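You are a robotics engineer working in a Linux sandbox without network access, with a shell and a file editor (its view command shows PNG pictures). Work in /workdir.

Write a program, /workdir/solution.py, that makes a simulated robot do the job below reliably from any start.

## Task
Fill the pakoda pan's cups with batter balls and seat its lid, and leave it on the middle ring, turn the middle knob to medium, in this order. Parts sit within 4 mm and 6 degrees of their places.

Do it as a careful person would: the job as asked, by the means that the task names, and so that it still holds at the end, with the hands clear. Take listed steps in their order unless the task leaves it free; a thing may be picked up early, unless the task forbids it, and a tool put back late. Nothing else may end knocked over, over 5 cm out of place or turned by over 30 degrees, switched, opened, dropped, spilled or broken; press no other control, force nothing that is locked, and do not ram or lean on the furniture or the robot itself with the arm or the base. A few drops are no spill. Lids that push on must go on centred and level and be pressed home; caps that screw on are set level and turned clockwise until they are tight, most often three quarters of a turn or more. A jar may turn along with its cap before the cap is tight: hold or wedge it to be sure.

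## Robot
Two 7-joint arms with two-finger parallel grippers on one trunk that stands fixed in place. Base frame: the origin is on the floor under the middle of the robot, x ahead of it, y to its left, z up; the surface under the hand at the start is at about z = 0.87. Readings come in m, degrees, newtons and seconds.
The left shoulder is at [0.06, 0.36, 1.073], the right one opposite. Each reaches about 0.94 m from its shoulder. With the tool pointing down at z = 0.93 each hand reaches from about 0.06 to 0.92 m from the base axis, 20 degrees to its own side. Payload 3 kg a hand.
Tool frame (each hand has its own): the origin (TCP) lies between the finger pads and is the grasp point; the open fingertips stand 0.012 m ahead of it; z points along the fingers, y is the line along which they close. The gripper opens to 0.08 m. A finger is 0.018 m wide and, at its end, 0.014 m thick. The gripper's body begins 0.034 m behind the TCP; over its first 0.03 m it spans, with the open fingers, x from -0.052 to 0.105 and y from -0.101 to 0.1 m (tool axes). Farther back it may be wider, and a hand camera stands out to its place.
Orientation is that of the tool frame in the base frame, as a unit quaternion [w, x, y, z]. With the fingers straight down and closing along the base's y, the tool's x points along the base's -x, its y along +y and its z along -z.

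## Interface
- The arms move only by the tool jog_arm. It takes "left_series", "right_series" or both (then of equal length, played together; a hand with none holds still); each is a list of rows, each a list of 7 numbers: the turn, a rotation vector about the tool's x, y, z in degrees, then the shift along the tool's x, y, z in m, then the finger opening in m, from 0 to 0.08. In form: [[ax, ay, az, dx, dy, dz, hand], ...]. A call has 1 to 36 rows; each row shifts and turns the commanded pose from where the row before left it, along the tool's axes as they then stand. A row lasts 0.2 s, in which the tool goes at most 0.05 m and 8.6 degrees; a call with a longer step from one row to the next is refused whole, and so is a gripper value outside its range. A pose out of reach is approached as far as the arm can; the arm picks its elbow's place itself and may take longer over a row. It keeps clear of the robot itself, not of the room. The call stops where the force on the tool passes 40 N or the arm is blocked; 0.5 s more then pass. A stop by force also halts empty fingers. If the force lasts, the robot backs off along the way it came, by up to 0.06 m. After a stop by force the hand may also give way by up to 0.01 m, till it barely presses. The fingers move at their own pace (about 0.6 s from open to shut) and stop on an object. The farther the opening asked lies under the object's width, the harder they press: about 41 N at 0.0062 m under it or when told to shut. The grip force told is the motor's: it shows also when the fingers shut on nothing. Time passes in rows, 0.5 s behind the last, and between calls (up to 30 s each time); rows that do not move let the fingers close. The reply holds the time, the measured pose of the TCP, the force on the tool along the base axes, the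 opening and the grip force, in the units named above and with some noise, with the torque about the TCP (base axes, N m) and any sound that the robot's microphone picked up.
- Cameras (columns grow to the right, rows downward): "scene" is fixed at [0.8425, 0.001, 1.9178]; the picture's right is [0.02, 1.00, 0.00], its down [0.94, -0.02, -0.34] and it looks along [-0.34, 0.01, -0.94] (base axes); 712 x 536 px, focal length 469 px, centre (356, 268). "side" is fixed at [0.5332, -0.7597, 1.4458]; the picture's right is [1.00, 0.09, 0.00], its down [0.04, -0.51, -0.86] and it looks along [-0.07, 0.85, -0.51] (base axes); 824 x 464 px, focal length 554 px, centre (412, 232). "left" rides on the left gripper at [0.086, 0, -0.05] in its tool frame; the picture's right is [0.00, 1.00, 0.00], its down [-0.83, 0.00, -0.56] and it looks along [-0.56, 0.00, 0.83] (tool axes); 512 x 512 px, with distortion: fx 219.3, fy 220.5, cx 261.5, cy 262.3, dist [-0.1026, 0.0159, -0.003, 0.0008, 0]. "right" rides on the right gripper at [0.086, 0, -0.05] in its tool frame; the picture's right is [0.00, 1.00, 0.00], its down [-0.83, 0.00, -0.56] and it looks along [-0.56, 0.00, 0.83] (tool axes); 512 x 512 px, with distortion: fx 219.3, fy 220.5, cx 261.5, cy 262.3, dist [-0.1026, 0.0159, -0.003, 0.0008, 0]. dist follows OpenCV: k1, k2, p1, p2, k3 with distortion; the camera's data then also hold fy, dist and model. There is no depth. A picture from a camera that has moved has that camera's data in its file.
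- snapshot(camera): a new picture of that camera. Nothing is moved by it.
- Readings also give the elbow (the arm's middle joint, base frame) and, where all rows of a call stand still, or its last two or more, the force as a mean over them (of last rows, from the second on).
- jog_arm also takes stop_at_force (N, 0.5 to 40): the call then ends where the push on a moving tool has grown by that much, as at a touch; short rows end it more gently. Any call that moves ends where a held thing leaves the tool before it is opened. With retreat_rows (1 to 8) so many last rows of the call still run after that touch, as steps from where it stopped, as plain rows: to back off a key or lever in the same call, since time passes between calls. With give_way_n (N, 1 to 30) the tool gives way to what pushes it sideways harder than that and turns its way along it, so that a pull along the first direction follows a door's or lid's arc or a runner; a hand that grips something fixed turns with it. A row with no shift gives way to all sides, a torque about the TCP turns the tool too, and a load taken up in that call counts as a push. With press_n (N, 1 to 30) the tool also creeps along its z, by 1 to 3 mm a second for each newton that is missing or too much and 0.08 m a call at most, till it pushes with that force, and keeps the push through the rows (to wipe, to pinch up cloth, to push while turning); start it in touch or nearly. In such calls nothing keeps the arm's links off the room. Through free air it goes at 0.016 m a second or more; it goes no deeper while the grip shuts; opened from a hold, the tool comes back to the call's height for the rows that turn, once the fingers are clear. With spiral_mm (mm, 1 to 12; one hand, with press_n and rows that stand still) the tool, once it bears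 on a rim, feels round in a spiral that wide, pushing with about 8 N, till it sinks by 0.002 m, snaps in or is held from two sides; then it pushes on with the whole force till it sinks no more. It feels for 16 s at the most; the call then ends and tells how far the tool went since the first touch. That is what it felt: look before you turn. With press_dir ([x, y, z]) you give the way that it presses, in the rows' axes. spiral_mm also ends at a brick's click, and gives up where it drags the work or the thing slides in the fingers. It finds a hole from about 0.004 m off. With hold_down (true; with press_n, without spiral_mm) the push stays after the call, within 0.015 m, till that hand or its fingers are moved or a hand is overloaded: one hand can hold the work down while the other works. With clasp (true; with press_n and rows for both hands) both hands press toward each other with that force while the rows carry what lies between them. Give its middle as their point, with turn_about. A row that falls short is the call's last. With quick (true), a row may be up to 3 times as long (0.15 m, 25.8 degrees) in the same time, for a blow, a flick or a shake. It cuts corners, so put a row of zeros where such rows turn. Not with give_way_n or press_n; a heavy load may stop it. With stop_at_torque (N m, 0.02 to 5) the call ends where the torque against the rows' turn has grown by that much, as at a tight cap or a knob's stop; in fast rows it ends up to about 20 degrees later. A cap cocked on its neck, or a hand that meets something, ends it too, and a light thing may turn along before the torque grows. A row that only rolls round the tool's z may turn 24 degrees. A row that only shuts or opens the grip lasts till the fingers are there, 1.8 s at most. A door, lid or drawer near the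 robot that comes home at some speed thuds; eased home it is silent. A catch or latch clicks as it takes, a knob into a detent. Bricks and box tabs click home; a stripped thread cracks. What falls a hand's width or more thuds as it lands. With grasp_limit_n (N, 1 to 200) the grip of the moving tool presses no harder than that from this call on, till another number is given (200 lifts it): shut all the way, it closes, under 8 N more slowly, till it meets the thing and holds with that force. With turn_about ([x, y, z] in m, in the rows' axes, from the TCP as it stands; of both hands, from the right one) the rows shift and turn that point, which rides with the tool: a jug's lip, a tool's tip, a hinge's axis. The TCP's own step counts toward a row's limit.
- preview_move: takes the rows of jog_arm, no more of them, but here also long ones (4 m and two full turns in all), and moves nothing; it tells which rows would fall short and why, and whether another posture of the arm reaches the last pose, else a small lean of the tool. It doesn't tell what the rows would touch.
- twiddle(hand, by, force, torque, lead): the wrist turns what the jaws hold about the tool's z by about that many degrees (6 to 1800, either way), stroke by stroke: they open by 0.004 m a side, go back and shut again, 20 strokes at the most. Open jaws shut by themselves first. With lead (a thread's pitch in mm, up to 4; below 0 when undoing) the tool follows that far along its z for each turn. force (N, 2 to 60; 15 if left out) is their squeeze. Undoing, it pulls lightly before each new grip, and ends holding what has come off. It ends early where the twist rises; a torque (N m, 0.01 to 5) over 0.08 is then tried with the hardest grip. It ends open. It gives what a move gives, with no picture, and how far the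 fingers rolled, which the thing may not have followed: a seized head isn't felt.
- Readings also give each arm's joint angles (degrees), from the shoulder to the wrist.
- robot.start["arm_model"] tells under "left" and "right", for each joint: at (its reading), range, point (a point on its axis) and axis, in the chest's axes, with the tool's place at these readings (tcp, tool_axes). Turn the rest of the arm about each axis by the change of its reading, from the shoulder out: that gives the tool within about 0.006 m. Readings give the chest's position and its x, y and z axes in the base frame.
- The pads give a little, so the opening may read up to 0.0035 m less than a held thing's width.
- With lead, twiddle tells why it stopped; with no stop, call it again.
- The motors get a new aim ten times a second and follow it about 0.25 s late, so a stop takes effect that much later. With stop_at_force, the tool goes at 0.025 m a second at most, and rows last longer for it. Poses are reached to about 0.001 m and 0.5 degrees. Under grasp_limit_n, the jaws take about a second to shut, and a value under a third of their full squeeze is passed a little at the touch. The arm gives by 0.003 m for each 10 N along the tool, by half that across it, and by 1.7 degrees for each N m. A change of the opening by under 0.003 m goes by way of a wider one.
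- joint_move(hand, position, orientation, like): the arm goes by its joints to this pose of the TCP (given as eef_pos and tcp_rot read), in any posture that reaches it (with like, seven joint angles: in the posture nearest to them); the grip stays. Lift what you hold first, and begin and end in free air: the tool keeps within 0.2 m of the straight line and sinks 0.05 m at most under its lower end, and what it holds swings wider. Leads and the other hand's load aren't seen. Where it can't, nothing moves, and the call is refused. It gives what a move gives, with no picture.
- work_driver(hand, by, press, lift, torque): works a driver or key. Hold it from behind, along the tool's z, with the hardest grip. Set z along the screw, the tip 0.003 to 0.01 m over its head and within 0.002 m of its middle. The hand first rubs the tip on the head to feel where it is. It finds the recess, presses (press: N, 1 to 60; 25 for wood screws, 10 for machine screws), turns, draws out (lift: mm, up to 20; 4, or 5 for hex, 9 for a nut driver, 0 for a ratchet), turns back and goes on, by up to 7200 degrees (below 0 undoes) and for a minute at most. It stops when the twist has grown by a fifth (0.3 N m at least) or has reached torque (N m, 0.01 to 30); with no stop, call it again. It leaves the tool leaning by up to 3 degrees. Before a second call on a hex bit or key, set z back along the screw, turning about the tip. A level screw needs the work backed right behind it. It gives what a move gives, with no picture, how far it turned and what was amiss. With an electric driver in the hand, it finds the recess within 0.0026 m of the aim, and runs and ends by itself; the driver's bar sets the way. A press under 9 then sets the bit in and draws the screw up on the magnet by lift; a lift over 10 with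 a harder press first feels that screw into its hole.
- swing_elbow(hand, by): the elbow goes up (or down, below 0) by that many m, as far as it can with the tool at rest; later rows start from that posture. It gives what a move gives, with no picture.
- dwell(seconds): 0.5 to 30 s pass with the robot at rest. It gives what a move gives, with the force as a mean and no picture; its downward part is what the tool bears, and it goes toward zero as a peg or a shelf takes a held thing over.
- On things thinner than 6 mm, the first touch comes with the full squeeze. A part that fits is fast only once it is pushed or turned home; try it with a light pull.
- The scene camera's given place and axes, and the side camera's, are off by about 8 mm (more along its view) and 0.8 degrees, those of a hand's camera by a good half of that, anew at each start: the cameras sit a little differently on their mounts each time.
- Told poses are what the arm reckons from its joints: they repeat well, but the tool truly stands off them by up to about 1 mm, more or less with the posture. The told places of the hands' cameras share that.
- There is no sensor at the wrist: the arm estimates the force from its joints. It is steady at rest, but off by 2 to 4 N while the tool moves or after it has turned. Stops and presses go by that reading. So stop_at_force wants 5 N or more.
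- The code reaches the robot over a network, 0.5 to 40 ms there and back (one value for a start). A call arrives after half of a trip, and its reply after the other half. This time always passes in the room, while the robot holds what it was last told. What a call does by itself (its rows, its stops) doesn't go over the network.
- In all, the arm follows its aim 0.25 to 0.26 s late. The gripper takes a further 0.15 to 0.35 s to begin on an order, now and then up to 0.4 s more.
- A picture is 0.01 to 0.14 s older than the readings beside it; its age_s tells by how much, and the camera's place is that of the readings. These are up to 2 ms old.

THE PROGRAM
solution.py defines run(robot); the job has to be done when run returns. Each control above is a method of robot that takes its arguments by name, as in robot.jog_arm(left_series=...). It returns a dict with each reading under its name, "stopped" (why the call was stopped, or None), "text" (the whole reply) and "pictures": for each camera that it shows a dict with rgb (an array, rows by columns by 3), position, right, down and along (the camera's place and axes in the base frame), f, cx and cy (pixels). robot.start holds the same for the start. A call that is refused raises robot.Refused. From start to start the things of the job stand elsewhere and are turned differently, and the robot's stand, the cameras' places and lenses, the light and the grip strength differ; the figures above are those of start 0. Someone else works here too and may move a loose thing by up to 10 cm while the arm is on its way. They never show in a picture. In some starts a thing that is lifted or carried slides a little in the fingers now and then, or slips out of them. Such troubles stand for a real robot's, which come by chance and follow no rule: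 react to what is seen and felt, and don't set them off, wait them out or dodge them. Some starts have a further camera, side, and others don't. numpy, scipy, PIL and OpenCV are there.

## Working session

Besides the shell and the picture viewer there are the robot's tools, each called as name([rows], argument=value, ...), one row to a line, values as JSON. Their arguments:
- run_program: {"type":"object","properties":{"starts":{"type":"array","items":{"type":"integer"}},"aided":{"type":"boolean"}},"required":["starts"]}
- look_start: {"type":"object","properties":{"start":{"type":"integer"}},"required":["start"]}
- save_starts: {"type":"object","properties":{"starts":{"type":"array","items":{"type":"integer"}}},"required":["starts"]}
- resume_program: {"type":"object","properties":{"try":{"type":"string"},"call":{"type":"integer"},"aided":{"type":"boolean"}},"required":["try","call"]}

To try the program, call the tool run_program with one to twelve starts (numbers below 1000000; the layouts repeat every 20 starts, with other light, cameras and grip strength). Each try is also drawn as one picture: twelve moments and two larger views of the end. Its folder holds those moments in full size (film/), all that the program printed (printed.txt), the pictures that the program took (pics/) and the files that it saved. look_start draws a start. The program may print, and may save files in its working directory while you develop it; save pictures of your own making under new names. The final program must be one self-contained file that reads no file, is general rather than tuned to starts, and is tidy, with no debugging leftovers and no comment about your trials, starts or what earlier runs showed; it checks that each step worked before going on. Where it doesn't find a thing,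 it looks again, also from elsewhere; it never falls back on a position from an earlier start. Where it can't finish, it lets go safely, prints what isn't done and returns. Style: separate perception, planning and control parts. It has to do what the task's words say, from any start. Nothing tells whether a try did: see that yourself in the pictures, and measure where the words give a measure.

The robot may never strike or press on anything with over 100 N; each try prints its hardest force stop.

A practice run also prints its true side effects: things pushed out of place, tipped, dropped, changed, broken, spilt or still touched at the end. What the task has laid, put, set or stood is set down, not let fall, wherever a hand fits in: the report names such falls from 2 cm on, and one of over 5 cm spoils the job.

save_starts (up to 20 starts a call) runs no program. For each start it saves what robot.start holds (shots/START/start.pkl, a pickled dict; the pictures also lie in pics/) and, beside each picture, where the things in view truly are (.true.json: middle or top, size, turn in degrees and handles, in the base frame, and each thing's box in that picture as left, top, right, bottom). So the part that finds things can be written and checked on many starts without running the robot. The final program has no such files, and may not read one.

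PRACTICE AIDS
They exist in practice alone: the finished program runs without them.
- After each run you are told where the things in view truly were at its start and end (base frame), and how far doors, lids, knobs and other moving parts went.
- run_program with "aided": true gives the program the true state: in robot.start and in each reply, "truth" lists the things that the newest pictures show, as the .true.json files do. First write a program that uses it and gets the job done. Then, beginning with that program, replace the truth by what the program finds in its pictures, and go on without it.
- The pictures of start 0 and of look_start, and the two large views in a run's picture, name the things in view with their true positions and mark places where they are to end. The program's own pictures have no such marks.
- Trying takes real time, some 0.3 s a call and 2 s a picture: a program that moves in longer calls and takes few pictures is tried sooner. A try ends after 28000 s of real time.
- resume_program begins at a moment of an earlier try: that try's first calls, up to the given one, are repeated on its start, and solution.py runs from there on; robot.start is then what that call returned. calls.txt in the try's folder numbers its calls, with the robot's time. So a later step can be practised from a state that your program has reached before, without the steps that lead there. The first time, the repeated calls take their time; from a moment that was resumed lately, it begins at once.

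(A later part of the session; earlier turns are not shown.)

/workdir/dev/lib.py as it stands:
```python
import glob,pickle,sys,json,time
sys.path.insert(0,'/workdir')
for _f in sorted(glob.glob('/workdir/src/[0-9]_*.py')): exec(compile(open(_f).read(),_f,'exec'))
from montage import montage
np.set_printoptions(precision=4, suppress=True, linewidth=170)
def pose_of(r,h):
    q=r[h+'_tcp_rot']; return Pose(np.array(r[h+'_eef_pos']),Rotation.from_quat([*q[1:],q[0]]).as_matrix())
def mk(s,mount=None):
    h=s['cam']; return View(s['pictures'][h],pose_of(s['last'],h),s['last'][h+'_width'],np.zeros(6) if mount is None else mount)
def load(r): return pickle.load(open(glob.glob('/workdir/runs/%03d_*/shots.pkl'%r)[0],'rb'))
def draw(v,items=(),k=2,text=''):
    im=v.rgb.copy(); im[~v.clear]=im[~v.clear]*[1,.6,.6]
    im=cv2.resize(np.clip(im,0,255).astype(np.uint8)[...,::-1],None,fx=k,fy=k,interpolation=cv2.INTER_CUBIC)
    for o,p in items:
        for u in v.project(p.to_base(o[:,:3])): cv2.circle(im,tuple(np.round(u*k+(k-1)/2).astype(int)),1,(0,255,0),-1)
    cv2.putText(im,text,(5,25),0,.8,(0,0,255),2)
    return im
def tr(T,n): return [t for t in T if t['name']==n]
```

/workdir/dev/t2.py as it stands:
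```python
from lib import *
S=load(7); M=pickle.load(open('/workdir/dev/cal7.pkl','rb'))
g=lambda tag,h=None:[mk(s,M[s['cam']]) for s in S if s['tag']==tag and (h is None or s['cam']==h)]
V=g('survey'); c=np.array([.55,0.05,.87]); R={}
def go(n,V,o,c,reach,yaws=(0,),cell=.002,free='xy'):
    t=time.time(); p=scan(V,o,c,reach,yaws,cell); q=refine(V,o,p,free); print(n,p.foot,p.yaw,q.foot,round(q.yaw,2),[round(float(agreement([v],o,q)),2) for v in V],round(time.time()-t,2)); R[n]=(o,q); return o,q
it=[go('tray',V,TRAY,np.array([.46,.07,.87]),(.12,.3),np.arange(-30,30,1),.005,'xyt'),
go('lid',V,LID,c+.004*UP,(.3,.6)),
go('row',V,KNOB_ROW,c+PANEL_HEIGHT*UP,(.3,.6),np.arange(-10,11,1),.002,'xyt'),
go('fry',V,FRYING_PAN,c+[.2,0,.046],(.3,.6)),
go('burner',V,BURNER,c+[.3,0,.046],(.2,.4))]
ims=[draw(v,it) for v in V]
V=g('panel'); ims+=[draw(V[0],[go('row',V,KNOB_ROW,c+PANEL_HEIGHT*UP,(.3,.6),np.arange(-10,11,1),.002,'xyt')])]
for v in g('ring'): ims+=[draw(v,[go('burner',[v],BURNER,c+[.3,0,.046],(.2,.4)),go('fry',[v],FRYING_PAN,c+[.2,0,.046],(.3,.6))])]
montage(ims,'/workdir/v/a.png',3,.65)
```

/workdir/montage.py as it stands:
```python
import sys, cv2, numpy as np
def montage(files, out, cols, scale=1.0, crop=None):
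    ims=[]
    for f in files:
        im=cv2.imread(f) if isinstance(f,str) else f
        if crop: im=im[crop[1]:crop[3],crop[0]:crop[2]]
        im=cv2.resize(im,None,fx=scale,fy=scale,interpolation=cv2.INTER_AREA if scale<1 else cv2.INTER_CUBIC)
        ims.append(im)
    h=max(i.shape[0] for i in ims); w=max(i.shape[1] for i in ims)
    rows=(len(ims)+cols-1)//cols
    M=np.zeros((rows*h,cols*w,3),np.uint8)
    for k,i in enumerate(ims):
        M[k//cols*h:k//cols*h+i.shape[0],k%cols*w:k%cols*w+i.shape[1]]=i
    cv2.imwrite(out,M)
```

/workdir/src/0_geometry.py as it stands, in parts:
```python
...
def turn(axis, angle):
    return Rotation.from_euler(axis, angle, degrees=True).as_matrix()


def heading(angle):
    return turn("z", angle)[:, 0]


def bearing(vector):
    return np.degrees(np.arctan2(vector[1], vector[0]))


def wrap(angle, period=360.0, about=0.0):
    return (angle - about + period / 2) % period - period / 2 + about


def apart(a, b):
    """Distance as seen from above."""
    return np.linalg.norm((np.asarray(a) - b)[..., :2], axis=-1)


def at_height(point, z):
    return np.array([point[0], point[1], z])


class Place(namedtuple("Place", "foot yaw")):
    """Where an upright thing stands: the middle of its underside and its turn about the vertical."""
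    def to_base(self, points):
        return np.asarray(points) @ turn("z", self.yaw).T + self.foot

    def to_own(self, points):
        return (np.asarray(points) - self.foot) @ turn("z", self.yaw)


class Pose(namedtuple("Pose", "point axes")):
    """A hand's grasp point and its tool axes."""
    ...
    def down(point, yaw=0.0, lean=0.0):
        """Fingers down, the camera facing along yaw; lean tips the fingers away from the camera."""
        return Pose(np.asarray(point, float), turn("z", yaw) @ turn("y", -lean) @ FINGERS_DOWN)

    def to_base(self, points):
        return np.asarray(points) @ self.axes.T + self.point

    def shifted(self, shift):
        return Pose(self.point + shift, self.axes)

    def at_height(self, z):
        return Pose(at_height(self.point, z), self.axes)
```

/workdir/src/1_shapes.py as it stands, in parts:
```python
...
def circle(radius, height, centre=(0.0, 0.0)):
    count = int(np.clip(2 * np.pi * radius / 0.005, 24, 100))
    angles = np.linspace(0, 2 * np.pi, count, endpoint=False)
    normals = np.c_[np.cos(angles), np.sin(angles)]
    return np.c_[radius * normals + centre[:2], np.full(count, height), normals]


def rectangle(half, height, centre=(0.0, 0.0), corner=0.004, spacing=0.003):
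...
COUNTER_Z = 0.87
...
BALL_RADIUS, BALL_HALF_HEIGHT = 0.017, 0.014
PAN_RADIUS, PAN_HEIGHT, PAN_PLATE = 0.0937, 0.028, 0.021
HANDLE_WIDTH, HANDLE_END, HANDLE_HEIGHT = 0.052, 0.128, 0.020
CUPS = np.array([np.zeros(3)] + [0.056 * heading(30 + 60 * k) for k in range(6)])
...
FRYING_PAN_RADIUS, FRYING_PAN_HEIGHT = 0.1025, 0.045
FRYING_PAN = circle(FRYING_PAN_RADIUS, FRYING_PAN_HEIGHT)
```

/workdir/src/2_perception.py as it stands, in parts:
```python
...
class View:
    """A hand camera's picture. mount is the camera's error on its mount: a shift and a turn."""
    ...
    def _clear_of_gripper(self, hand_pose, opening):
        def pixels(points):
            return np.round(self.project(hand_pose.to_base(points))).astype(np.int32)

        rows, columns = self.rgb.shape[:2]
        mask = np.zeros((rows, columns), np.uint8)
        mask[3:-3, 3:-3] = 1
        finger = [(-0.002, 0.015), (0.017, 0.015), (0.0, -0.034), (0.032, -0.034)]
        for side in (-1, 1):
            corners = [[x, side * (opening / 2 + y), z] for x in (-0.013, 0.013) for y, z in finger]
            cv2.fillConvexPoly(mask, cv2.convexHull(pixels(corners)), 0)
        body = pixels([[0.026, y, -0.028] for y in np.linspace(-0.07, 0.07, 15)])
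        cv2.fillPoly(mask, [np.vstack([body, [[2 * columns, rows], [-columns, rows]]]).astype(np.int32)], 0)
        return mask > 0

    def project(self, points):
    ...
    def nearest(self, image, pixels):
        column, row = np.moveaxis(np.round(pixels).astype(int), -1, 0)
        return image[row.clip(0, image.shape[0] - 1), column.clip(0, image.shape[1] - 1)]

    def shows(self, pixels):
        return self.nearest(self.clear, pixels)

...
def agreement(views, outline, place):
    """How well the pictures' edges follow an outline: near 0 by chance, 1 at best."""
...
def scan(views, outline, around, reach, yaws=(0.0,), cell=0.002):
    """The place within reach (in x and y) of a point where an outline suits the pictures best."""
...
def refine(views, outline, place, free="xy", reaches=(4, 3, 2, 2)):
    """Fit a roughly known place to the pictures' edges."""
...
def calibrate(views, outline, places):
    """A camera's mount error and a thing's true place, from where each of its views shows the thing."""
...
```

View /workdir/v/a.png

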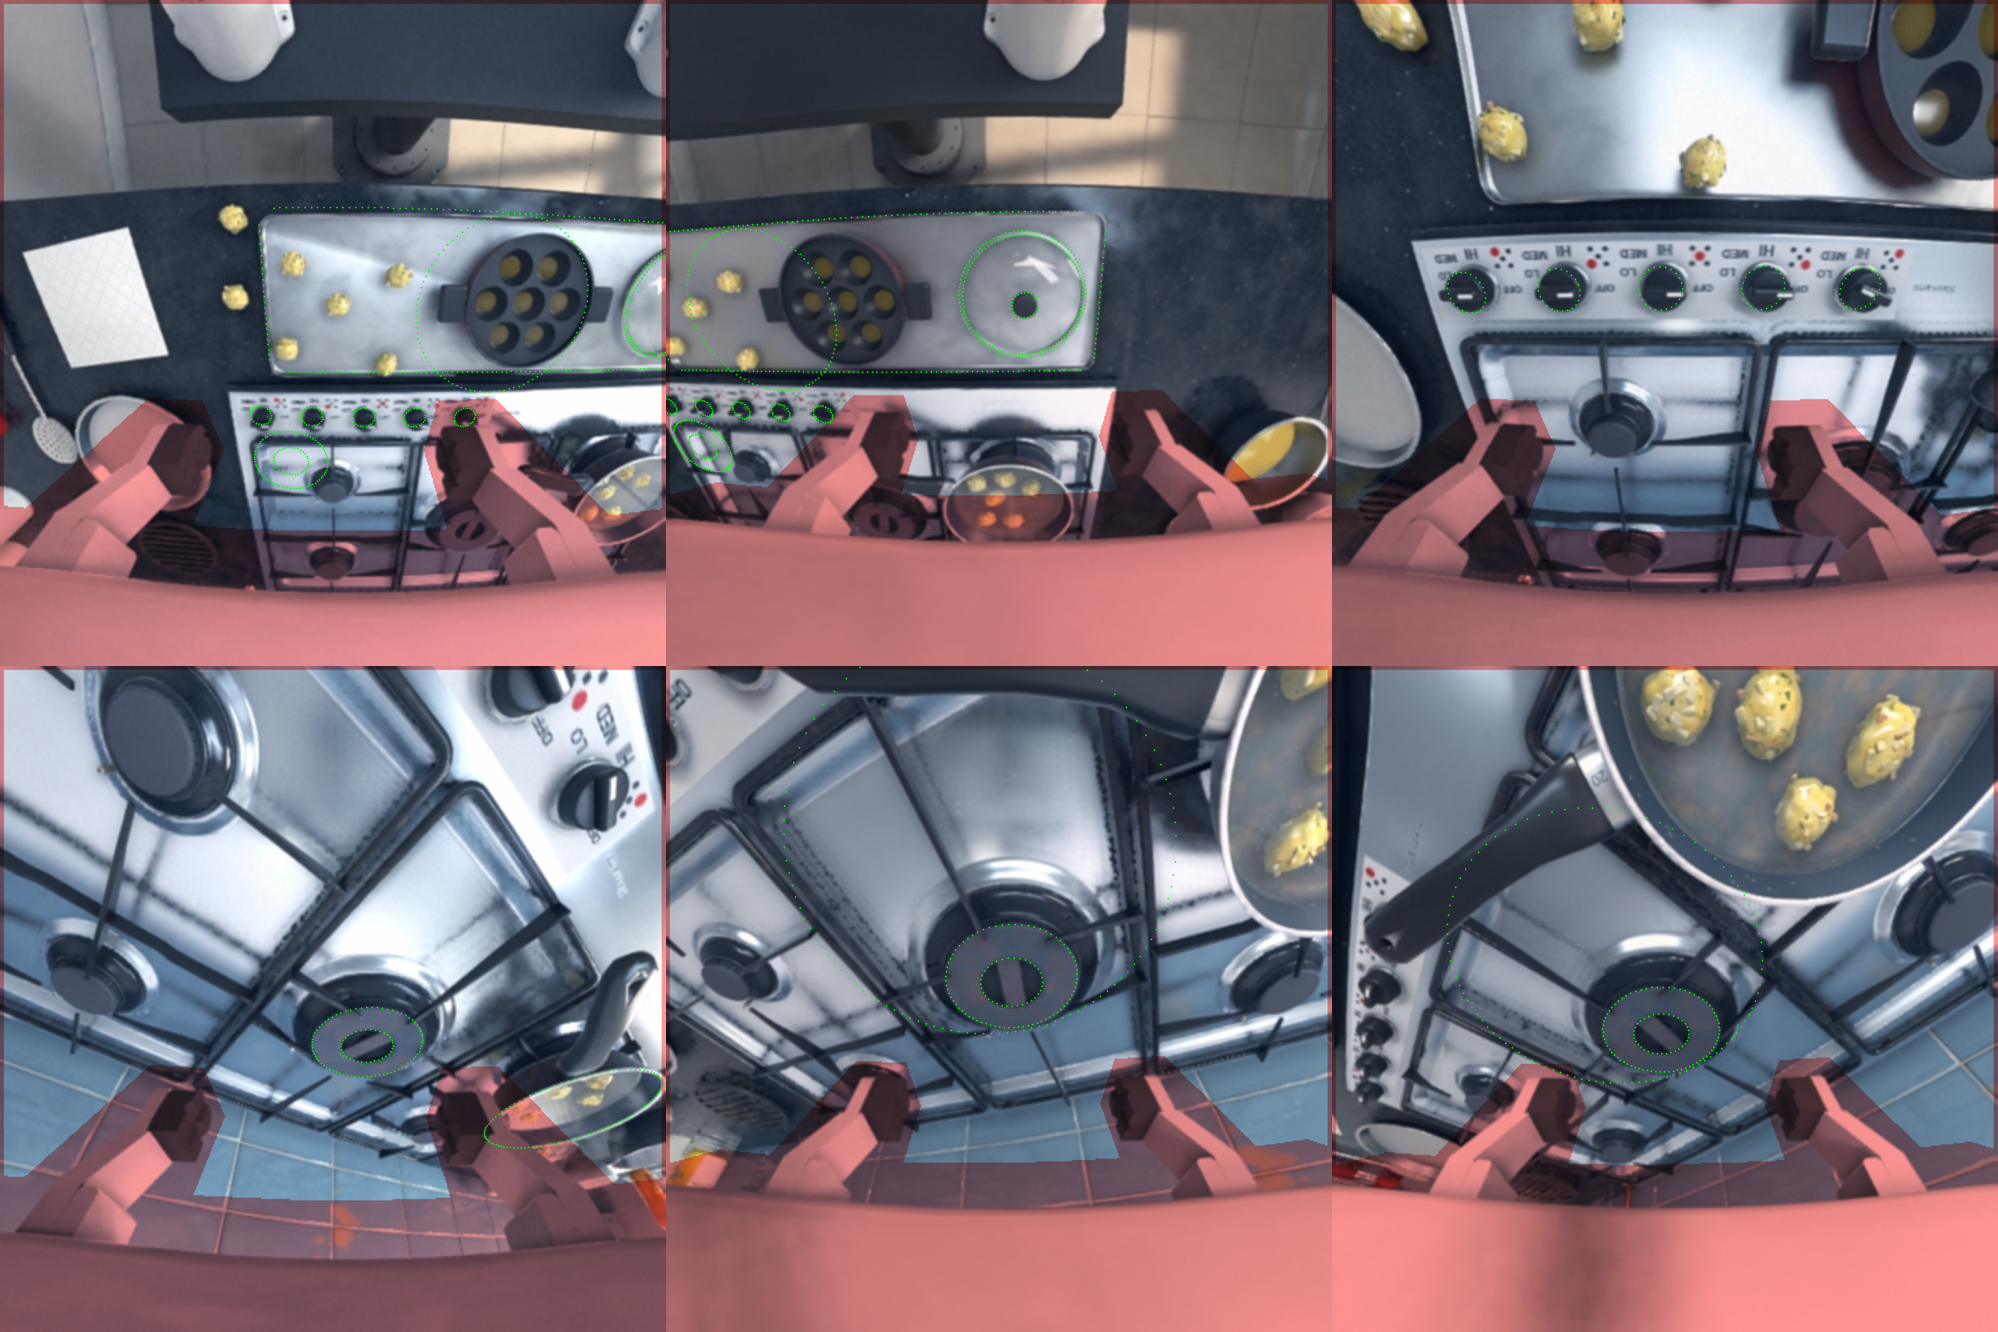

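```bash
cd /workdir && sed -i 's/pixels(\[\[0.026, y, -0.028\]/pixels([[0.029, y, -0.034]/' src/2_perception.py && cat > dev/t1.py <<'EOF'
from lib import *
def where(v,p):
    c=[refine([v],EMPTY_PAN,scan([v],EMPTY_PAN,p.foot+dz*UP,.03,p.yaw+np.arange(-4,5,2)),'xyzt') for dz in (-.008,0,.008)]
    return max(c,key=lambda q:agreement([v],EMPTY_PAN,q))
for r in (6,7):
  S=load(r)
  T=S[0]['truth']; P=tr(T,'pakoda pan')[0]; print(P['centre'],P['yaw'])
  V=[mk(s) for s in S if s['tag']=='survey']
  p=scan(V,PAN,np.array([.5,0,.874]),(.3,.6),np.arange(-90,90,4))
  M={}
  for h in ('right','left'):
    V=[mk(s) for s in S if s['tag'] in('cal','survey') and s['cam']==h][::-1]
    t=time.time()
    ps=[where(v,p) for v in V]
    print([ (q.foot.round(4),round(float(q.yaw),1),round(float(agreement([v],PAN,q)),2)) for v,q in zip(V,ps)])
    m,q=calibrate(V,EMPTY_PAN,ps); M[h]=m
    print(h,m[:3]*1000,np.degrees(m[3:]),q,[round(float(agreement([v],PAN,q)),2) for v in V],time.time()-t)
    print([((refine([v],EMPTY_PAN,q,'xyt').foot-q.foot)*1000).round(1) for v in V])
  pickle.dump(M,open('/workdir/dev/cal%d.pkl'%r,'wb'))
EOF
cd dev && python3 t1.py && python3 t2.py
```

```text
[0.458, 0.121, 0.888] -91.0
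[(array([0.4568, 0.1213, 0.8738]), -0.6, 0.83), (array([0.4577, 0.1208, 0.8741]), -0.6, 0.89), (array([0.4578, 0.122 , 0.8748]), -0.6, 0.89), (array([0.4576, 0.1219, 0.8744]), -0.5, 0.85), (array([0.4545, 0.1256, 0.8711]), -0.6, 0.8)]
right [-0.0406 -1.2701  1.3433] [-0.3273 -0.1737  0.4389] Place(foot=array([0.4577, 0.1214, 0.873 ]), yaw=np.float64(-1.0445854784806594)) [0.85, 0.88, 0.9, 0.84, 0.78] 1.3902835845947266
[array([-0.1,  0.1,  0. ]), array([ 0.1, -0.1,  0. ]), array([0. , 0.1, 0. ]), array([-0. , -0.1,  0. ]), array([0. , 0.1, 0. ])]
[(array([0.4559, 0.1229, 0.8748]), -1.4, 0.82), (array([0.4586, 0.1231, 0.8762]), -1.1, 0.88), (array([0.4573, 0.1216, 0.8766]), -1.0, 0.86), (array([0.4565, 0.1196, 0.8758]), -1.2, 0.89)]
left [-1.1624  0.3127  3.4777] [-0.0691  0.346   0.3977] Place(foot=array([0.4578, 0.1214, 0.8731]), yaw=np.float64(-1.4020200689583329)) [0.81, 0.87, 0.87, 0.88] 1.182828664779663
[array([0.1, 0. , 0. ]), array([-0.1, -0. ,  0. ]), array([0. , 0.1, 0. ]), array([ 0. , -0.1,  0. ])]
[0.461, 0.067, 0.888] -90.0
[(array([0.4703, 0.0651, 0.8768]), 0.2, 0.85), (array([0.4606, 0.0602, 0.8787]), 0.2, 0.89), (array([0.4536, 0.0671, 0.8762]), 0.3, 0.86), (array([0.457 , 0.0622, 0.8767]), 0.2, 0.85)]
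right [6.3446 3.8083 5.5034] [-0.0136 -0.0799 -0.0673] Place(foot=array([0.4622, 0.0671, 0.8733]), yaw=np.float64(0.2935547450784012)) [0.86, 0.89, 0.86, 0.85] 1.1435418128967285
[array([ 0., -0.,  0.]), array([-0. ,  0.1,  0. ]), array([-0., -0.,  0.]), array([0., 0., 0.])]
[(array([0.4631, 0.0689, 0.8638]), 0.5, 0.87), (array([0.4567, 0.0697, 0.8656]), 0.5, 0.9), (array([0.4603, 0.0668, 0.8635]), 0.4, 0.88), (array([0.4579, 0.0663, 0.863 ]), 0.6, 0.79)]
left [-1.1179  3.7225 -7.2197] [-0.5028  0.1442  0.2144] Place(foot=array([0.4616, 0.0674, 0.8725]), yaw=np.float64(0.33496649008424834)) [0.87, 0.9, 0.89, 0.8] 1.2897825241088867
[array([-0., -0.,  0.]), array([0. , 0.1, 0. ]), array([ 0. , -0.1,  0. ]), array([-0., -0.,  0.])]
tray [0.46  0.065 0.87 ] 0 [0.4615 0.067  0.87  ] 0.37 [0.86, 0.84] 0.15
lid [0.458 0.322 0.874] 0 [0.4587 0.3221 0.874 ] 0.0 [0.25, 0.81] 0.44
row [ 0.634 -0.154  0.891] 0 [ 0.6361 -0.1558  0.891 ] -1.68 [0.66, 0.23] 0.4
fry [0.786 0.302 0.916] 0 [0.7847 0.302  0.916 ] 0.0 [0.47, 0.66] 0.16
burner [ 0.734 -0.268  0.916] 0 [ 0.7346 -0.2673  0.916 ] 0.0 [0.4, 0.37] 0.1
row [ 0.64  -0.158  0.891] 1 [ 0.6395 -0.1585  0.891 ] 0.61 [0.61] 0.39
burner [0.892 0.052 0.916] 0 [0.8925 0.0517 0.916 ] 0.0 [0.74] 0.06
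fry [0.794 0.296 0.916] 0 [0.7916 0.2959 0.916 ] 0.0 [0.9] 0.12
burner [0.892 0.054 0.916] 0 [0.8914 0.0541 0.916 ] 0.0 [0.78] 0.07
fry [ 0.846 -0.108  0.916] 0 [ 0.8459 -0.1073  0.916 ] 0.0 [0.39] 0.12
burner [0.892 0.058 0.916] 0 [0.8923 0.0575 0.916 ] 0.0 [0.75] 0.06
fry [0.804 0.1   0.916] 0 [0.803  0.1012 0.916 ] 0.0 [0.36] 0.16
```

```bash
cd /workdir && cat > dev/t3.py <<'EOF'
from lib import *
for n in range(20):
    s=pickle.load(open(f'/workdir/shots/{n}/start.pkl','rb'))
    for h in ('right','left'):
        T=json.load(open(f'/workdir/shots/{n}/pics/000_{h}.true.json'))['things']
        v=View(s['pictures'][h],pose_of(s,h),.08,np.zeros(6))
        B=[v.project(np.array(t['centre'])) for t in tr(T,'batter ball')]; B=[b for b in B if v.shows(b)]
        P=tr(T,'pakoda pan')
        if len(B)<3 or not P: continue
        f=lambda c:(c[...,0]+c[...,1])/2-c[...,2]
        y=cv2.GaussianBlur(f(v.rgb),(0,0),3); sm=cv2.GaussianBlur(v.rgb,(0,0),2); C=[]
        for b in B:
            u,w=b.round().astype(int); p=y[max(w-8,0):w+9,max(u-8,0):u+9]; i,j=np.unravel_index(p.argmax(),p.shape); C.append(sm[max(w-8,0)+i,max(u-8,0)+j])
        p=scan([v],EMPTY_PAN,at_height(P[0]['centre'],.874),.03,np.arange(-90,90,4)); p=refine([v],EMPTY_PAN,p,'xyzt')
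        a=agreement([v],PAN,p)
        O=v.nearest(v.rgb,v.project(p.to_base(CUPS+.0067*UP))); C=np.array(C)
        pl=np.median(v.nearest(v.rgb,v.project(p.to_base([.07*heading(60*k)+.021*UP for k in range(6)]))),0)
        print(n,h,'ball',np.median(C,0).round(),'sat',(f(C)/C[:,:2].mean(1)).min().round(2),'minG',C[:,1].min().round(),'| oil',O[f(O).argmax()].round(),O[O[:,1].argmax()].round(),'plate',pl.round(),'agree %.2f'%a,round(float(wrap(p.yaw-P[0]['yaw']-90,180)),1))
EOF
cd dev && python3 t3.py
```

```text
0 right ball [227. 202. 132.] sat 0.36 minG 197.0 | oil [104.  95.  70.] [199. 199. 195.] plate [73. 83. 96.] agree 0.81 -0.6
1 right ball [220. 202. 141.] sat 0.3 minG 193.0 | oil [101.  94.  72.] [104.  99.  79.] plate [57. 67. 82.] agree 0.39 1.1
2 right ball [224. 211. 146.] sat 0.27 minG 190.0 | oil [95. 96. 84.] [204. 225. 251.] plate [ 67.  81. 102.] agree 0.83 -0.2
2 left ball [211. 209. 150.] sat 0.26 minG 204.0 | oil [85. 85. 68.] [85. 86. 72.] plate [48. 64. 84.] agree 0.88 0.0
3 right ball [191. 180. 129.] sat 0.26 minG 173.0 | oil [90. 83. 57.] [ 76.  89. 108.] plate [66. 78. 96.] agree 0.48 -0.2
3 left ball [241. 230. 158.] sat 0.33 minG 221.0 | oil [101.  91.  47.] [112. 104.  71.] plate [63. 76. 92.] agree 0.89 0.5
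4 right ball [207. 184. 131.] sat 0.29 minG 180.0 | oil [91. 80. 53.] [255. 254. 255.] plate [58. 69. 89.] agree 0.82 -0.2
5 right ball [183. 164. 113.] sat 0.33 minG 151.0 | oil [83. 78. 69.] [118. 121. 126.] plate [52. 61. 73.] agree 0.74 -0.2
6 right ball [192. 175. 115.] sat 0.35 minG 168.0 | oil [82. 78. 63.] [88. 86. 75.] plate [54. 63. 76.] agree 0.79 0.4
7 right ball [214. 192. 129.] sat 0.36 minG 180.0 | oil [81. 71. 40.] [94. 85. 61.] plate [70. 80. 95.] agree 0.75 -0.1
7 left ball [224. 197. 121.] sat 0.36 minG 184.0 | oil [77. 65. 41.] [83. 73. 57.] plate [50. 56. 67.] agree 0.87 -0.2
8 right ball [196. 181. 130.] sat 0.28 minG 163.0 | oil [82. 78. 63.] [229. 225. 225.] plate [62. 73. 89.] agree 0.82 -0.1
8 left ball [200. 182. 122.] sat 0.35 minG 176.0 | oil [84. 77. 57.] [86. 80. 62.] plate [46. 55. 70.] agree 0.88 -0.2
9 right ball [168. 153. 105.] sat 0.3 minG 141.0 | oil [70. 61. 31.] [76. 68. 46.] plate [53. 55. 62.] agree 0.59 0.2
9 left ball [226. 209. 152.] sat 0.3 minG 197.0 | oil [102.  92.  66.] [122. 115. 108.] plate [64. 74. 95.] agree 0.91 0.9
10 right ball [175. 181. 134.] sat 0.22 minG 170.0 | oil [68. 70. 43.] [76. 80. 61.] plate [42. 59. 79.] agree 0.72 0.7
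10 left ball [201. 191. 128.] sat 0.33 minG 183.0 | oil [86. 82. 61.] [89. 86. 67.] plate [52. 64. 80.] agree 0.93 -0.4
12 right ball [235. 209. 141.] sat 0.33 minG 203.0 | oil [105.  92.  64.] [123. 110.  89.] plate [70. 78. 93.] agree 0.81 0.4
13 right ball [200. 186. 137.] sat 0.29 minG 161.0 | oil [71. 67. 51.] [105. 122. 147.] plate [ 75.  87. 109.] agree 0.85 -0.0
13 left ball [242. 226. 154.] sat 0.31 minG 217.0 | oil [70. 64. 43.] [176. 166. 160.] plate [55. 66. 84.] agree 0.89 -0.5
14 right ball [205. 193. 134.] sat 0.31 minG 183.0 | oil [88. 80. 42.] [109. 105.  96.] plate [58. 71. 91.] agree 0.81 -0.2
14 left ball [191. 186. 129.] sat 0.29 minG 182.0 | oil [82. 78. 48.] [89. 90. 74.] plate [47. 61. 78.] agree 0.89 -0.1
15 left ball [224. 223. 156.] sat 0.29 minG 213.0 | oil [93. 94. 79.] [114. 118. 114.] plate [56. 71. 92.] agree 0.88 0.6
16 right ball [190. 165. 116.] sat 0.33 minG 152.0 | oil [81. 73. 64.] [86. 81. 72.] plate [60. 66. 83.] agree 0.65 1.5
17 right ball [190. 172. 121.] sat 0.3 minG 157.0 | oil [87. 82. 69.] [93. 89. 78.] plate [75. 82. 96.] agree 0.50 0.6
17 left ball [231. 219. 152.] sat 0.31 minG 199.0 | oil [85. 78. 50.] [97. 93. 72.] plate [53. 65. 84.] agree 0.88 1.0
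18 right ball [231. 210. 137.] sat 0.35 minG 197.0 | oil [51. 35. 46.] [72. 63. 75.] plate [47. 58. 70.] agree 0.09 -9.1
18 left ball [201. 187. 125.] sat 0.35 minG 175.0 | oil [67. 60. 30.] [77. 72. 54.] plate [45. 53. 66.] agree 0.85 0.4
19 right ball [223. 208. 145.] sat 0.26 minG 199.0 | oil [100.  95.  74.] [ 94. 112. 139.] plate [ 81.  94. 117.] agree 0.52 0.5
```

```bash
cd /workdir && cat > dev/t4.py <<'EOF'
from lib import *
for n in range(20):
    s=pickle.load(open(f'/workdir/shots/{n}/start.pkl','rb'))
    T=sum([json.load(open(f))['things'] for f in glob.glob(f'/workdir/shots/{n}/pics/*.true.json')],[])
    ring=np.array(tr(T,'middle ring')[0]['top']); F=tr(T,'frying pan')[0]; pan=np.array(tr(T,'pakoda pan')[0]['centre'])
    c=np.array(F['centre']); end=c+.185*heading(F['yaw']); bowl=c-.0825*heading(F['yaw'])
    far=[np.array(t['centre'])-pan for t in tr(T,'pakoda') if apart(t['centre'],bowl)>.11]
    print(n,s['chest position'][2],ring[:2],'pan',(pan-ring)[:2],'bowl',(bowl-ring)[:2].round(3),F['yaw'],'end',(end-ring)[:2].round(3),'knob-end',apart(end,ring+[-.256,-.21,0]).round(3),min(far,key=np.linalg.norm)[:2] if far else '')
print({t['name'] for t in T})
EOF
cd dev && python3 t4.py
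```

```text
0 1.0729 [0.844 0.104] pan [-0.455 -0.008] bowl [-0.106  0.245] -114.0 end [-0.215  0.001] knob-end 0.215 
1 1.0731 [0.894 0.054] pan [-0.433  0.013] bowl [-0.106  0.245] -114.0 end [-0.215  0.001] knob-end 0.215 Traceback (most recent call last):
  File "/workdir/dev/t4.py", line 5, in <module>
    ring=np.array(tr(T,'middle ring')[0]['top']); F=tr(T,'frying pan')[0]; pan=np.array(tr(T,'pakoda pan')[0]['centre'])
                                                    ~~~~~~~~~~~~~~~~~~^^^
IndexError: list index out of range
```

```bash
cd /workdir && sed -i 's/^    ring=np.array/    if not tr(T,"frying pan"): continue\n    ring=np.array/' dev/t4.py && cd dev && python3 t4.py; cat ../runs/007_start1/printed.txt | grep frying | head -3; ls ../runs/007_start1
```

```text
0 1.0729 [0.844 0.104] pan [-0.455 -0.008] bowl [-0.106  0.245] -114.0 end [-0.215  0.001] knob-end 0.215 
1 1.0731 [0.894 0.054] pan [-0.433  0.013] bowl [-0.106  0.245] -114.0 end [-0.215  0.001] knob-end 0.215 
3 1.0731 [0.894 0.054] pan [-0.437  0.061] bowl [-0.106  0.245] -114.0 end [-0.215  0.001] knob-end 0.215 
4 1.0731 [0.894 0.054] pan [-0.443  0.002] bowl [-0.106  0.245] -114.0 end [-0.215  0.001] knob-end 0.215 
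5 1.0729 [0.844 0.004] pan [-0.438  0.009] bowl [-0.106  0.245] -114.0 end [-0.215  0.001] knob-end 0.215 
6 1.0731 [ 0.844 -0.046] pan [-0.436  0.007] bowl [-0.106  0.245] -114.0 end [-0.215  0.001] knob-end 0.215 
7 1.073 [ 0.844 -0.046] pan [-0.43   0.043] bowl [-0.106  0.245] -114.0 end [-0.215  0.001] knob-end 0.215 
12 1.0729 [0.894 0.054] pan [-0.445  0.004] bowl [-0.106  0.245] -114.0 end [-0.215  0.001] knob-end 0.215 
13 1.0729 [0.844 0.054] pan [-0.428  0.049] bowl [-0.106  0.245] -114.0 end [-0.215  0.001] knob-end 0.215 
14 1.073 [ 0.844 -0.046] pan [-0.436  0.007] bowl [-0.106  0.245] -114.0 end [-0.215  0.001] knob-end 0.215 
15 1.0731 [0.794 0.104] pan [-0.431  0.041] bowl [-0.106  0.245] -114.0 end [-0.215  0.001] knob-end 0.215 
16 1.0731 [0.794 0.104] pan [-0.43   0.055] bowl [-0.106  0.245] -114.0 end [-0.215  0.001] knob-end 0.215 
19 1.0731 [0.894 0.104] pan [-0.436  0.017] bowl [-0.106  0.245] -114.0 end [-0.215  0.001] knob-end 0.215 
{'middle ring', 'pakoda', 'batter ball', 'glass lid', 'frying pan', 'pakoda pan', 'middle knob', 'front right knob'}
calls.txt
film
film.png
pics
printed.txt
shots.pkl
solution.py
```

```bash
cd /workdir && cat >> src/1_shapes.py <<'EOF'
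EOF
python3 - <<'EOF'
s=open('/workdir/src/1_shapes.py').read()
s=s.replace('''FRYING_PAN = circle(FRYING_PAN_RADIUS, FRYING_PAN_HEIGHT)
''','''FRYING_PAN = circle(FRYING_PAN_RADIUS, FRYING_PAN_HEIGHT)
FRYING_HANDLE = rectangle((0.055, 0.011), 0.057, (0.2125, 0.0))
FRYING_HANDLE_AXIS = np.array([[0.1025, 0.0, 0.042], [0.26, 0.0, 0.056]])
FRYING_HANDLE_RADIUS = 0.013
''')
open('/workdir/src/1_shapes.py','w').write(s)
EOF
cat > src/4_planning.py <<'EOF'
# ======================================================================================= planning

SIDES = {"left": 1, "right": -1}
SHOULDERS = {hand: np.array([0.06, 0.36 * side, 1.073]) for hand, side in SIDES.items()}
FULL_STRETCH = 0.712
CAMERA = np.array([0.086, 0.0, -0.05])
GRIPPER = np.array([[x, y, z] for x, z in product((-0.03, 0.03), (-0.034, -0.07))
                    for y in np.linspace(-0.102, 0.102, 15)]
                   + [[x, y, -0.034] for x in (-0.052, 0.07, 0.09, 0.105) for y in (-0.02, 0.02)]
                   + [[0.0, y, 0.012] for y in (-0.045, 0.0, 0.045)])
TRAVEL_Z = COUNTER_Z + 0.16
BALL_OPENING = 0.048

Hold = namedtuple("Hold", "hand lean tilt")
Carry = namedtuple("Carry", "holds landing")


def reachable(hand, pose, spare=0.0):
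    """Whether the wrist lies within the arm's length of the shoulder."""
    tool_z = pose.axes[:, 2]
    wrist = pose.point - 0.207 * tool_z - SHOULDERS[hand]
    across = np.linalg.norm(np.cross(wrist, tool_z), axis=-1)
    return np.hypot(wrist @ tool_z, across - 0.088) <= FULL_STRETCH - spare


def viewpoint(hand, target, distance, yaw, lean, sight=27.0):
    """A pose that shows the target, sight degrees off the fingers' line; it leans if need be to reach."""
    axes = Pose.down(target, yaw, lean).axes
    offset = -CAMERA - distance * turn("y", -sight) @ UP
    hinge = heading(bearing(target - SHOULDERS[hand]) - 90)
    for tilt in range(0, 46, 3):
        leaning = Rotation.from_rotvec(tilt * hinge, degrees=True).as_matrix() @ axes
        pose = Pose(target + leaning @ offset, leaning)
        if reachable(hand, pose, spare=0.012):
            break
    return pose


def camera_over(point, yaw, z=TRAVEL_Z):
    """Fingers down, with the camera straight above a point."""
    return Pose.down(at_height(point + CAMERA[0] * heading(yaw), z), yaw)


def frying_pan_gap(pose, frying_pan):
    """How far a gripper keeps from the frying pan. The pose may hold many points."""
    if frying_pan is None:
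        return np.full(pose.point.shape[:-1], np.inf)
    points = frying_pan.to_own(pose.point[..., None, :] + GRIPPER @ pose.axes.T)
    bowl = np.hypot((apart(points, 0) - FRYING_PAN_RADIUS).clip(0), (points[..., 2] - FRYING_PAN_HEIGHT).clip(0))
    root, length = FRYING_HANDLE_AXIS[0], FRYING_HANDLE_AXIS[1] - FRYING_HANDLE_AXIS[0]
    share = ((points - root) @ length / (length @ length)).clip(0, 1)
    handle = np.linalg.norm(points - root - share[..., None] * length, axis=-1) - FRYING_HANDLE_RADIUS
    return np.minimum(bowl, handle).min(axis=-1)


def ball_grasp(hand, ball, others, scene):
    """The grasp of a ball that leaves the open fingers the most room."""
    point = ball + 0.009 * UP
    on_pan = apart(ball, scene.pan.foot) < PAN_RADIUS
    if on_pan:
        point[2] = max(point[2], scene.pan.foot[2] + PAN_PLATE + 0.014)
    discs = [(other, BALL_RADIUS + 0.003) for other in others]
    discs += [(scene.pan.to_base([0, side * 0.105, 0]), 0.035) for side in (-1, 1)]
    fingers = [[x, side * (BALL_OPENING / 2 + y), 0] for side in (-1, 1) for x in (-0.009, 0.009) for y in (0, 0.018)]

    def merit(yaw):
        pose = Pose.down(point, yaw)
        tips = pose.to_base(fingers)
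        gaps = [apart(tips, centre) - radius for centre, radius in discs]
        gaps.append((apart(tips, scene.pan.foot) - PAN_RADIUS) * (-1 if on_pan else 1) - 0.004)
        gaps.append(beyond_tray(tips, scene.tray) * np.sign(beyond_tray(ball, scene.tray)) - 0.004)
        room = min(np.min(gaps), frying_pan_gap(pose, scene.frying_pan) - 0.01, 0.012)
        return room - 1e-5 * abs(yaw + 20 * SIDES[hand]) - (not reachable(hand, pose.at_height(TRAVEL_Z)))

    return Pose.down(point, max(-SIDES[hand] * np.arange(-45, 135, 5), key=merit))


def cup_yaw(hand, pan, cup):
    """The turn at which the fingers stand between the neighbours of a cup."""
    if cup == 0:
        return wrap(pan.yaw + 30, 60, about=-30 * SIDES[hand])
    return wrap(pan.yaw + bearing(CUPS[cup]), 180, about=-50 * SIDES[hand])


def handle_grasp(hold, pan):
    """Fingers across a handle's width, the camera outward. A tilt away from the robot gains reach."""
    side = SIDES[hold.hand]
    axes = turn("z", pan.yaw) @ turn("y", -hold.tilt) @ Pose.down(pan.foot, -90 * side, hold.lean).axes
    pads = pan.to_base([0, side * (0.110 + 0.00025 * hold.lean), HANDLE_HEIGHT - 0.0003 * (13 - hold.tilt)])
    return Pose(pads - 0.005 * axes[:, 2], axes)


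def handle_approach(hold, pan, height):
    return handle_grasp(hold, pan).shifted(height * turn("z", pan.yaw) @ turn("y", -hold.tilt) @ UP)


def holds_of(hand):
    """A hand's ways to hold a handle, the surest first."""
    leans = (0, -10) if hand == "left" else (20,)
    return [Hold(hand, lean, tilt) for tilt in (0, 5, 9, 13) for lean in leans]


def can_hold(hold, pan, frying_pan, lifts):
    """Whether the hand fits at the handle and reaches there and at the given shifts from there."""
    pose = handle_grasp(hold, pan)
    reached = [reachable(hold.hand, pose.shifted(lift)) for lift in [0 * UP, *lifts]]
    return np.all(reached, axis=0) & (frying_pan_gap(pose, frying_pan) > 0.010)


ABOVE_LANDING = np.array([-0.02, 0.0, 0.088])


def plan_carry(ring, frying_pan):
    """How both hands hold the pan, and the place nearest the ring's middle where they can set it down."""
    shifts = np.array(list(product(np.arange(-0.075, 0.001, 0.005), np.arange(-0.04, 0.021, 0.005), [0.0])))
    best_cost, best = np.inf, None
    for yaw in range(-30, 21, 5):
        landings = Place(ring + shifts, yaw)
        fits = {hold: can_hold(hold, landings, frying_pan, [0.035 * UP, ABOVE_LANDING])
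                for hand in SIDES for hold in holds_of(hand)}
        for left, right in product(holds_of("left"), holds_of("right")):
            costs = apart(shifts, 0) + 0.0001 * (left.tilt ** 2 + right.tilt ** 2 + abs(yaw) - left.lean)
            costs[~(fits[left] & fits[right])] = np.inf
            if costs.min() < best_cost:
                best_cost, best = costs.min(), Carry((left, right), Place(ring + shifts[costs.argmin()], yaw))
    return best


def plan_slide(holds, pan, ring, frying_pan):
    """One of the holds, and the least turned place on the ring's middle to which it can slide the pan."""
    for change, hold in product(range(0, -61, -5), holds):
        goal = Place(ring, pan.yaw + change * -SIDES[hold.hand])
        if all(can_hold(hold, place, frying_pan, [0.04 * UP]) for place in (pan, goal)):
            return hold, goal
    return None


EOF
cat > dev/t5.py <<'EOF'
from lib import *
for r in [(.794,.104),(.794,.154),(.844,.154),(.844,.104),(.844,.054),(.844,.004),(.844,-.046),(.894,.054),(.894,.104)]:
    ring=np.r_[r,.916]; fp=Place(ring+[-.106,.245,0],-114); t=time.time()
    c=plan_carry(ring,fp)
    if c is None: print(r,None); continue
    s=plan_slide([c.holds[1]],c.landing,ring,fp)
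    print(r,[h[1:] for h in c.holds],(c.landing.foot-ring)[:2],c.landing.yaw,'slide',s and s[1].yaw,round(time.time()-t,2))
EOF
cd dev; python3 t5.py
```

```text
(0.794, 0.104) [(0, 0), (20, 0)] [ 0. -0.] 0 slide 0 0.26
(0.794, 0.154) [(0, 0), (20, 0)] [ 0. -0.] -5 slide -5 0.32
(0.844, 0.154) [(-10, 5), (20, 9)] [ 0.   -0.01] -10 slide -15 0.33
(0.844, 0.104) [(-10, 5), (20, 5)] [-0.01  -0.005] -5 slide -10 0.27
(0.844, 0.054) [(-10, 5), (20, 5)] [-0.01 -0.  ] 0 slide -5 0.26
(0.844, 0.004) [(-10, 13), (20, 5)] [ 0. -0.] 0 slide 0 0.33
(0.844, -0.046) [(-10, 13), (20, 5)] [-0.015 -0.   ] 5 slide 5 0.31
(0.894, 0.054) [(-10, 13), (20, 0)] [-0.045 -0.015] -10 slide -25 0.34
(0.894, 0.104) [(-10, 13), (20, 5)] [-0.04  -0.015] -10 slide -30 0.31
```

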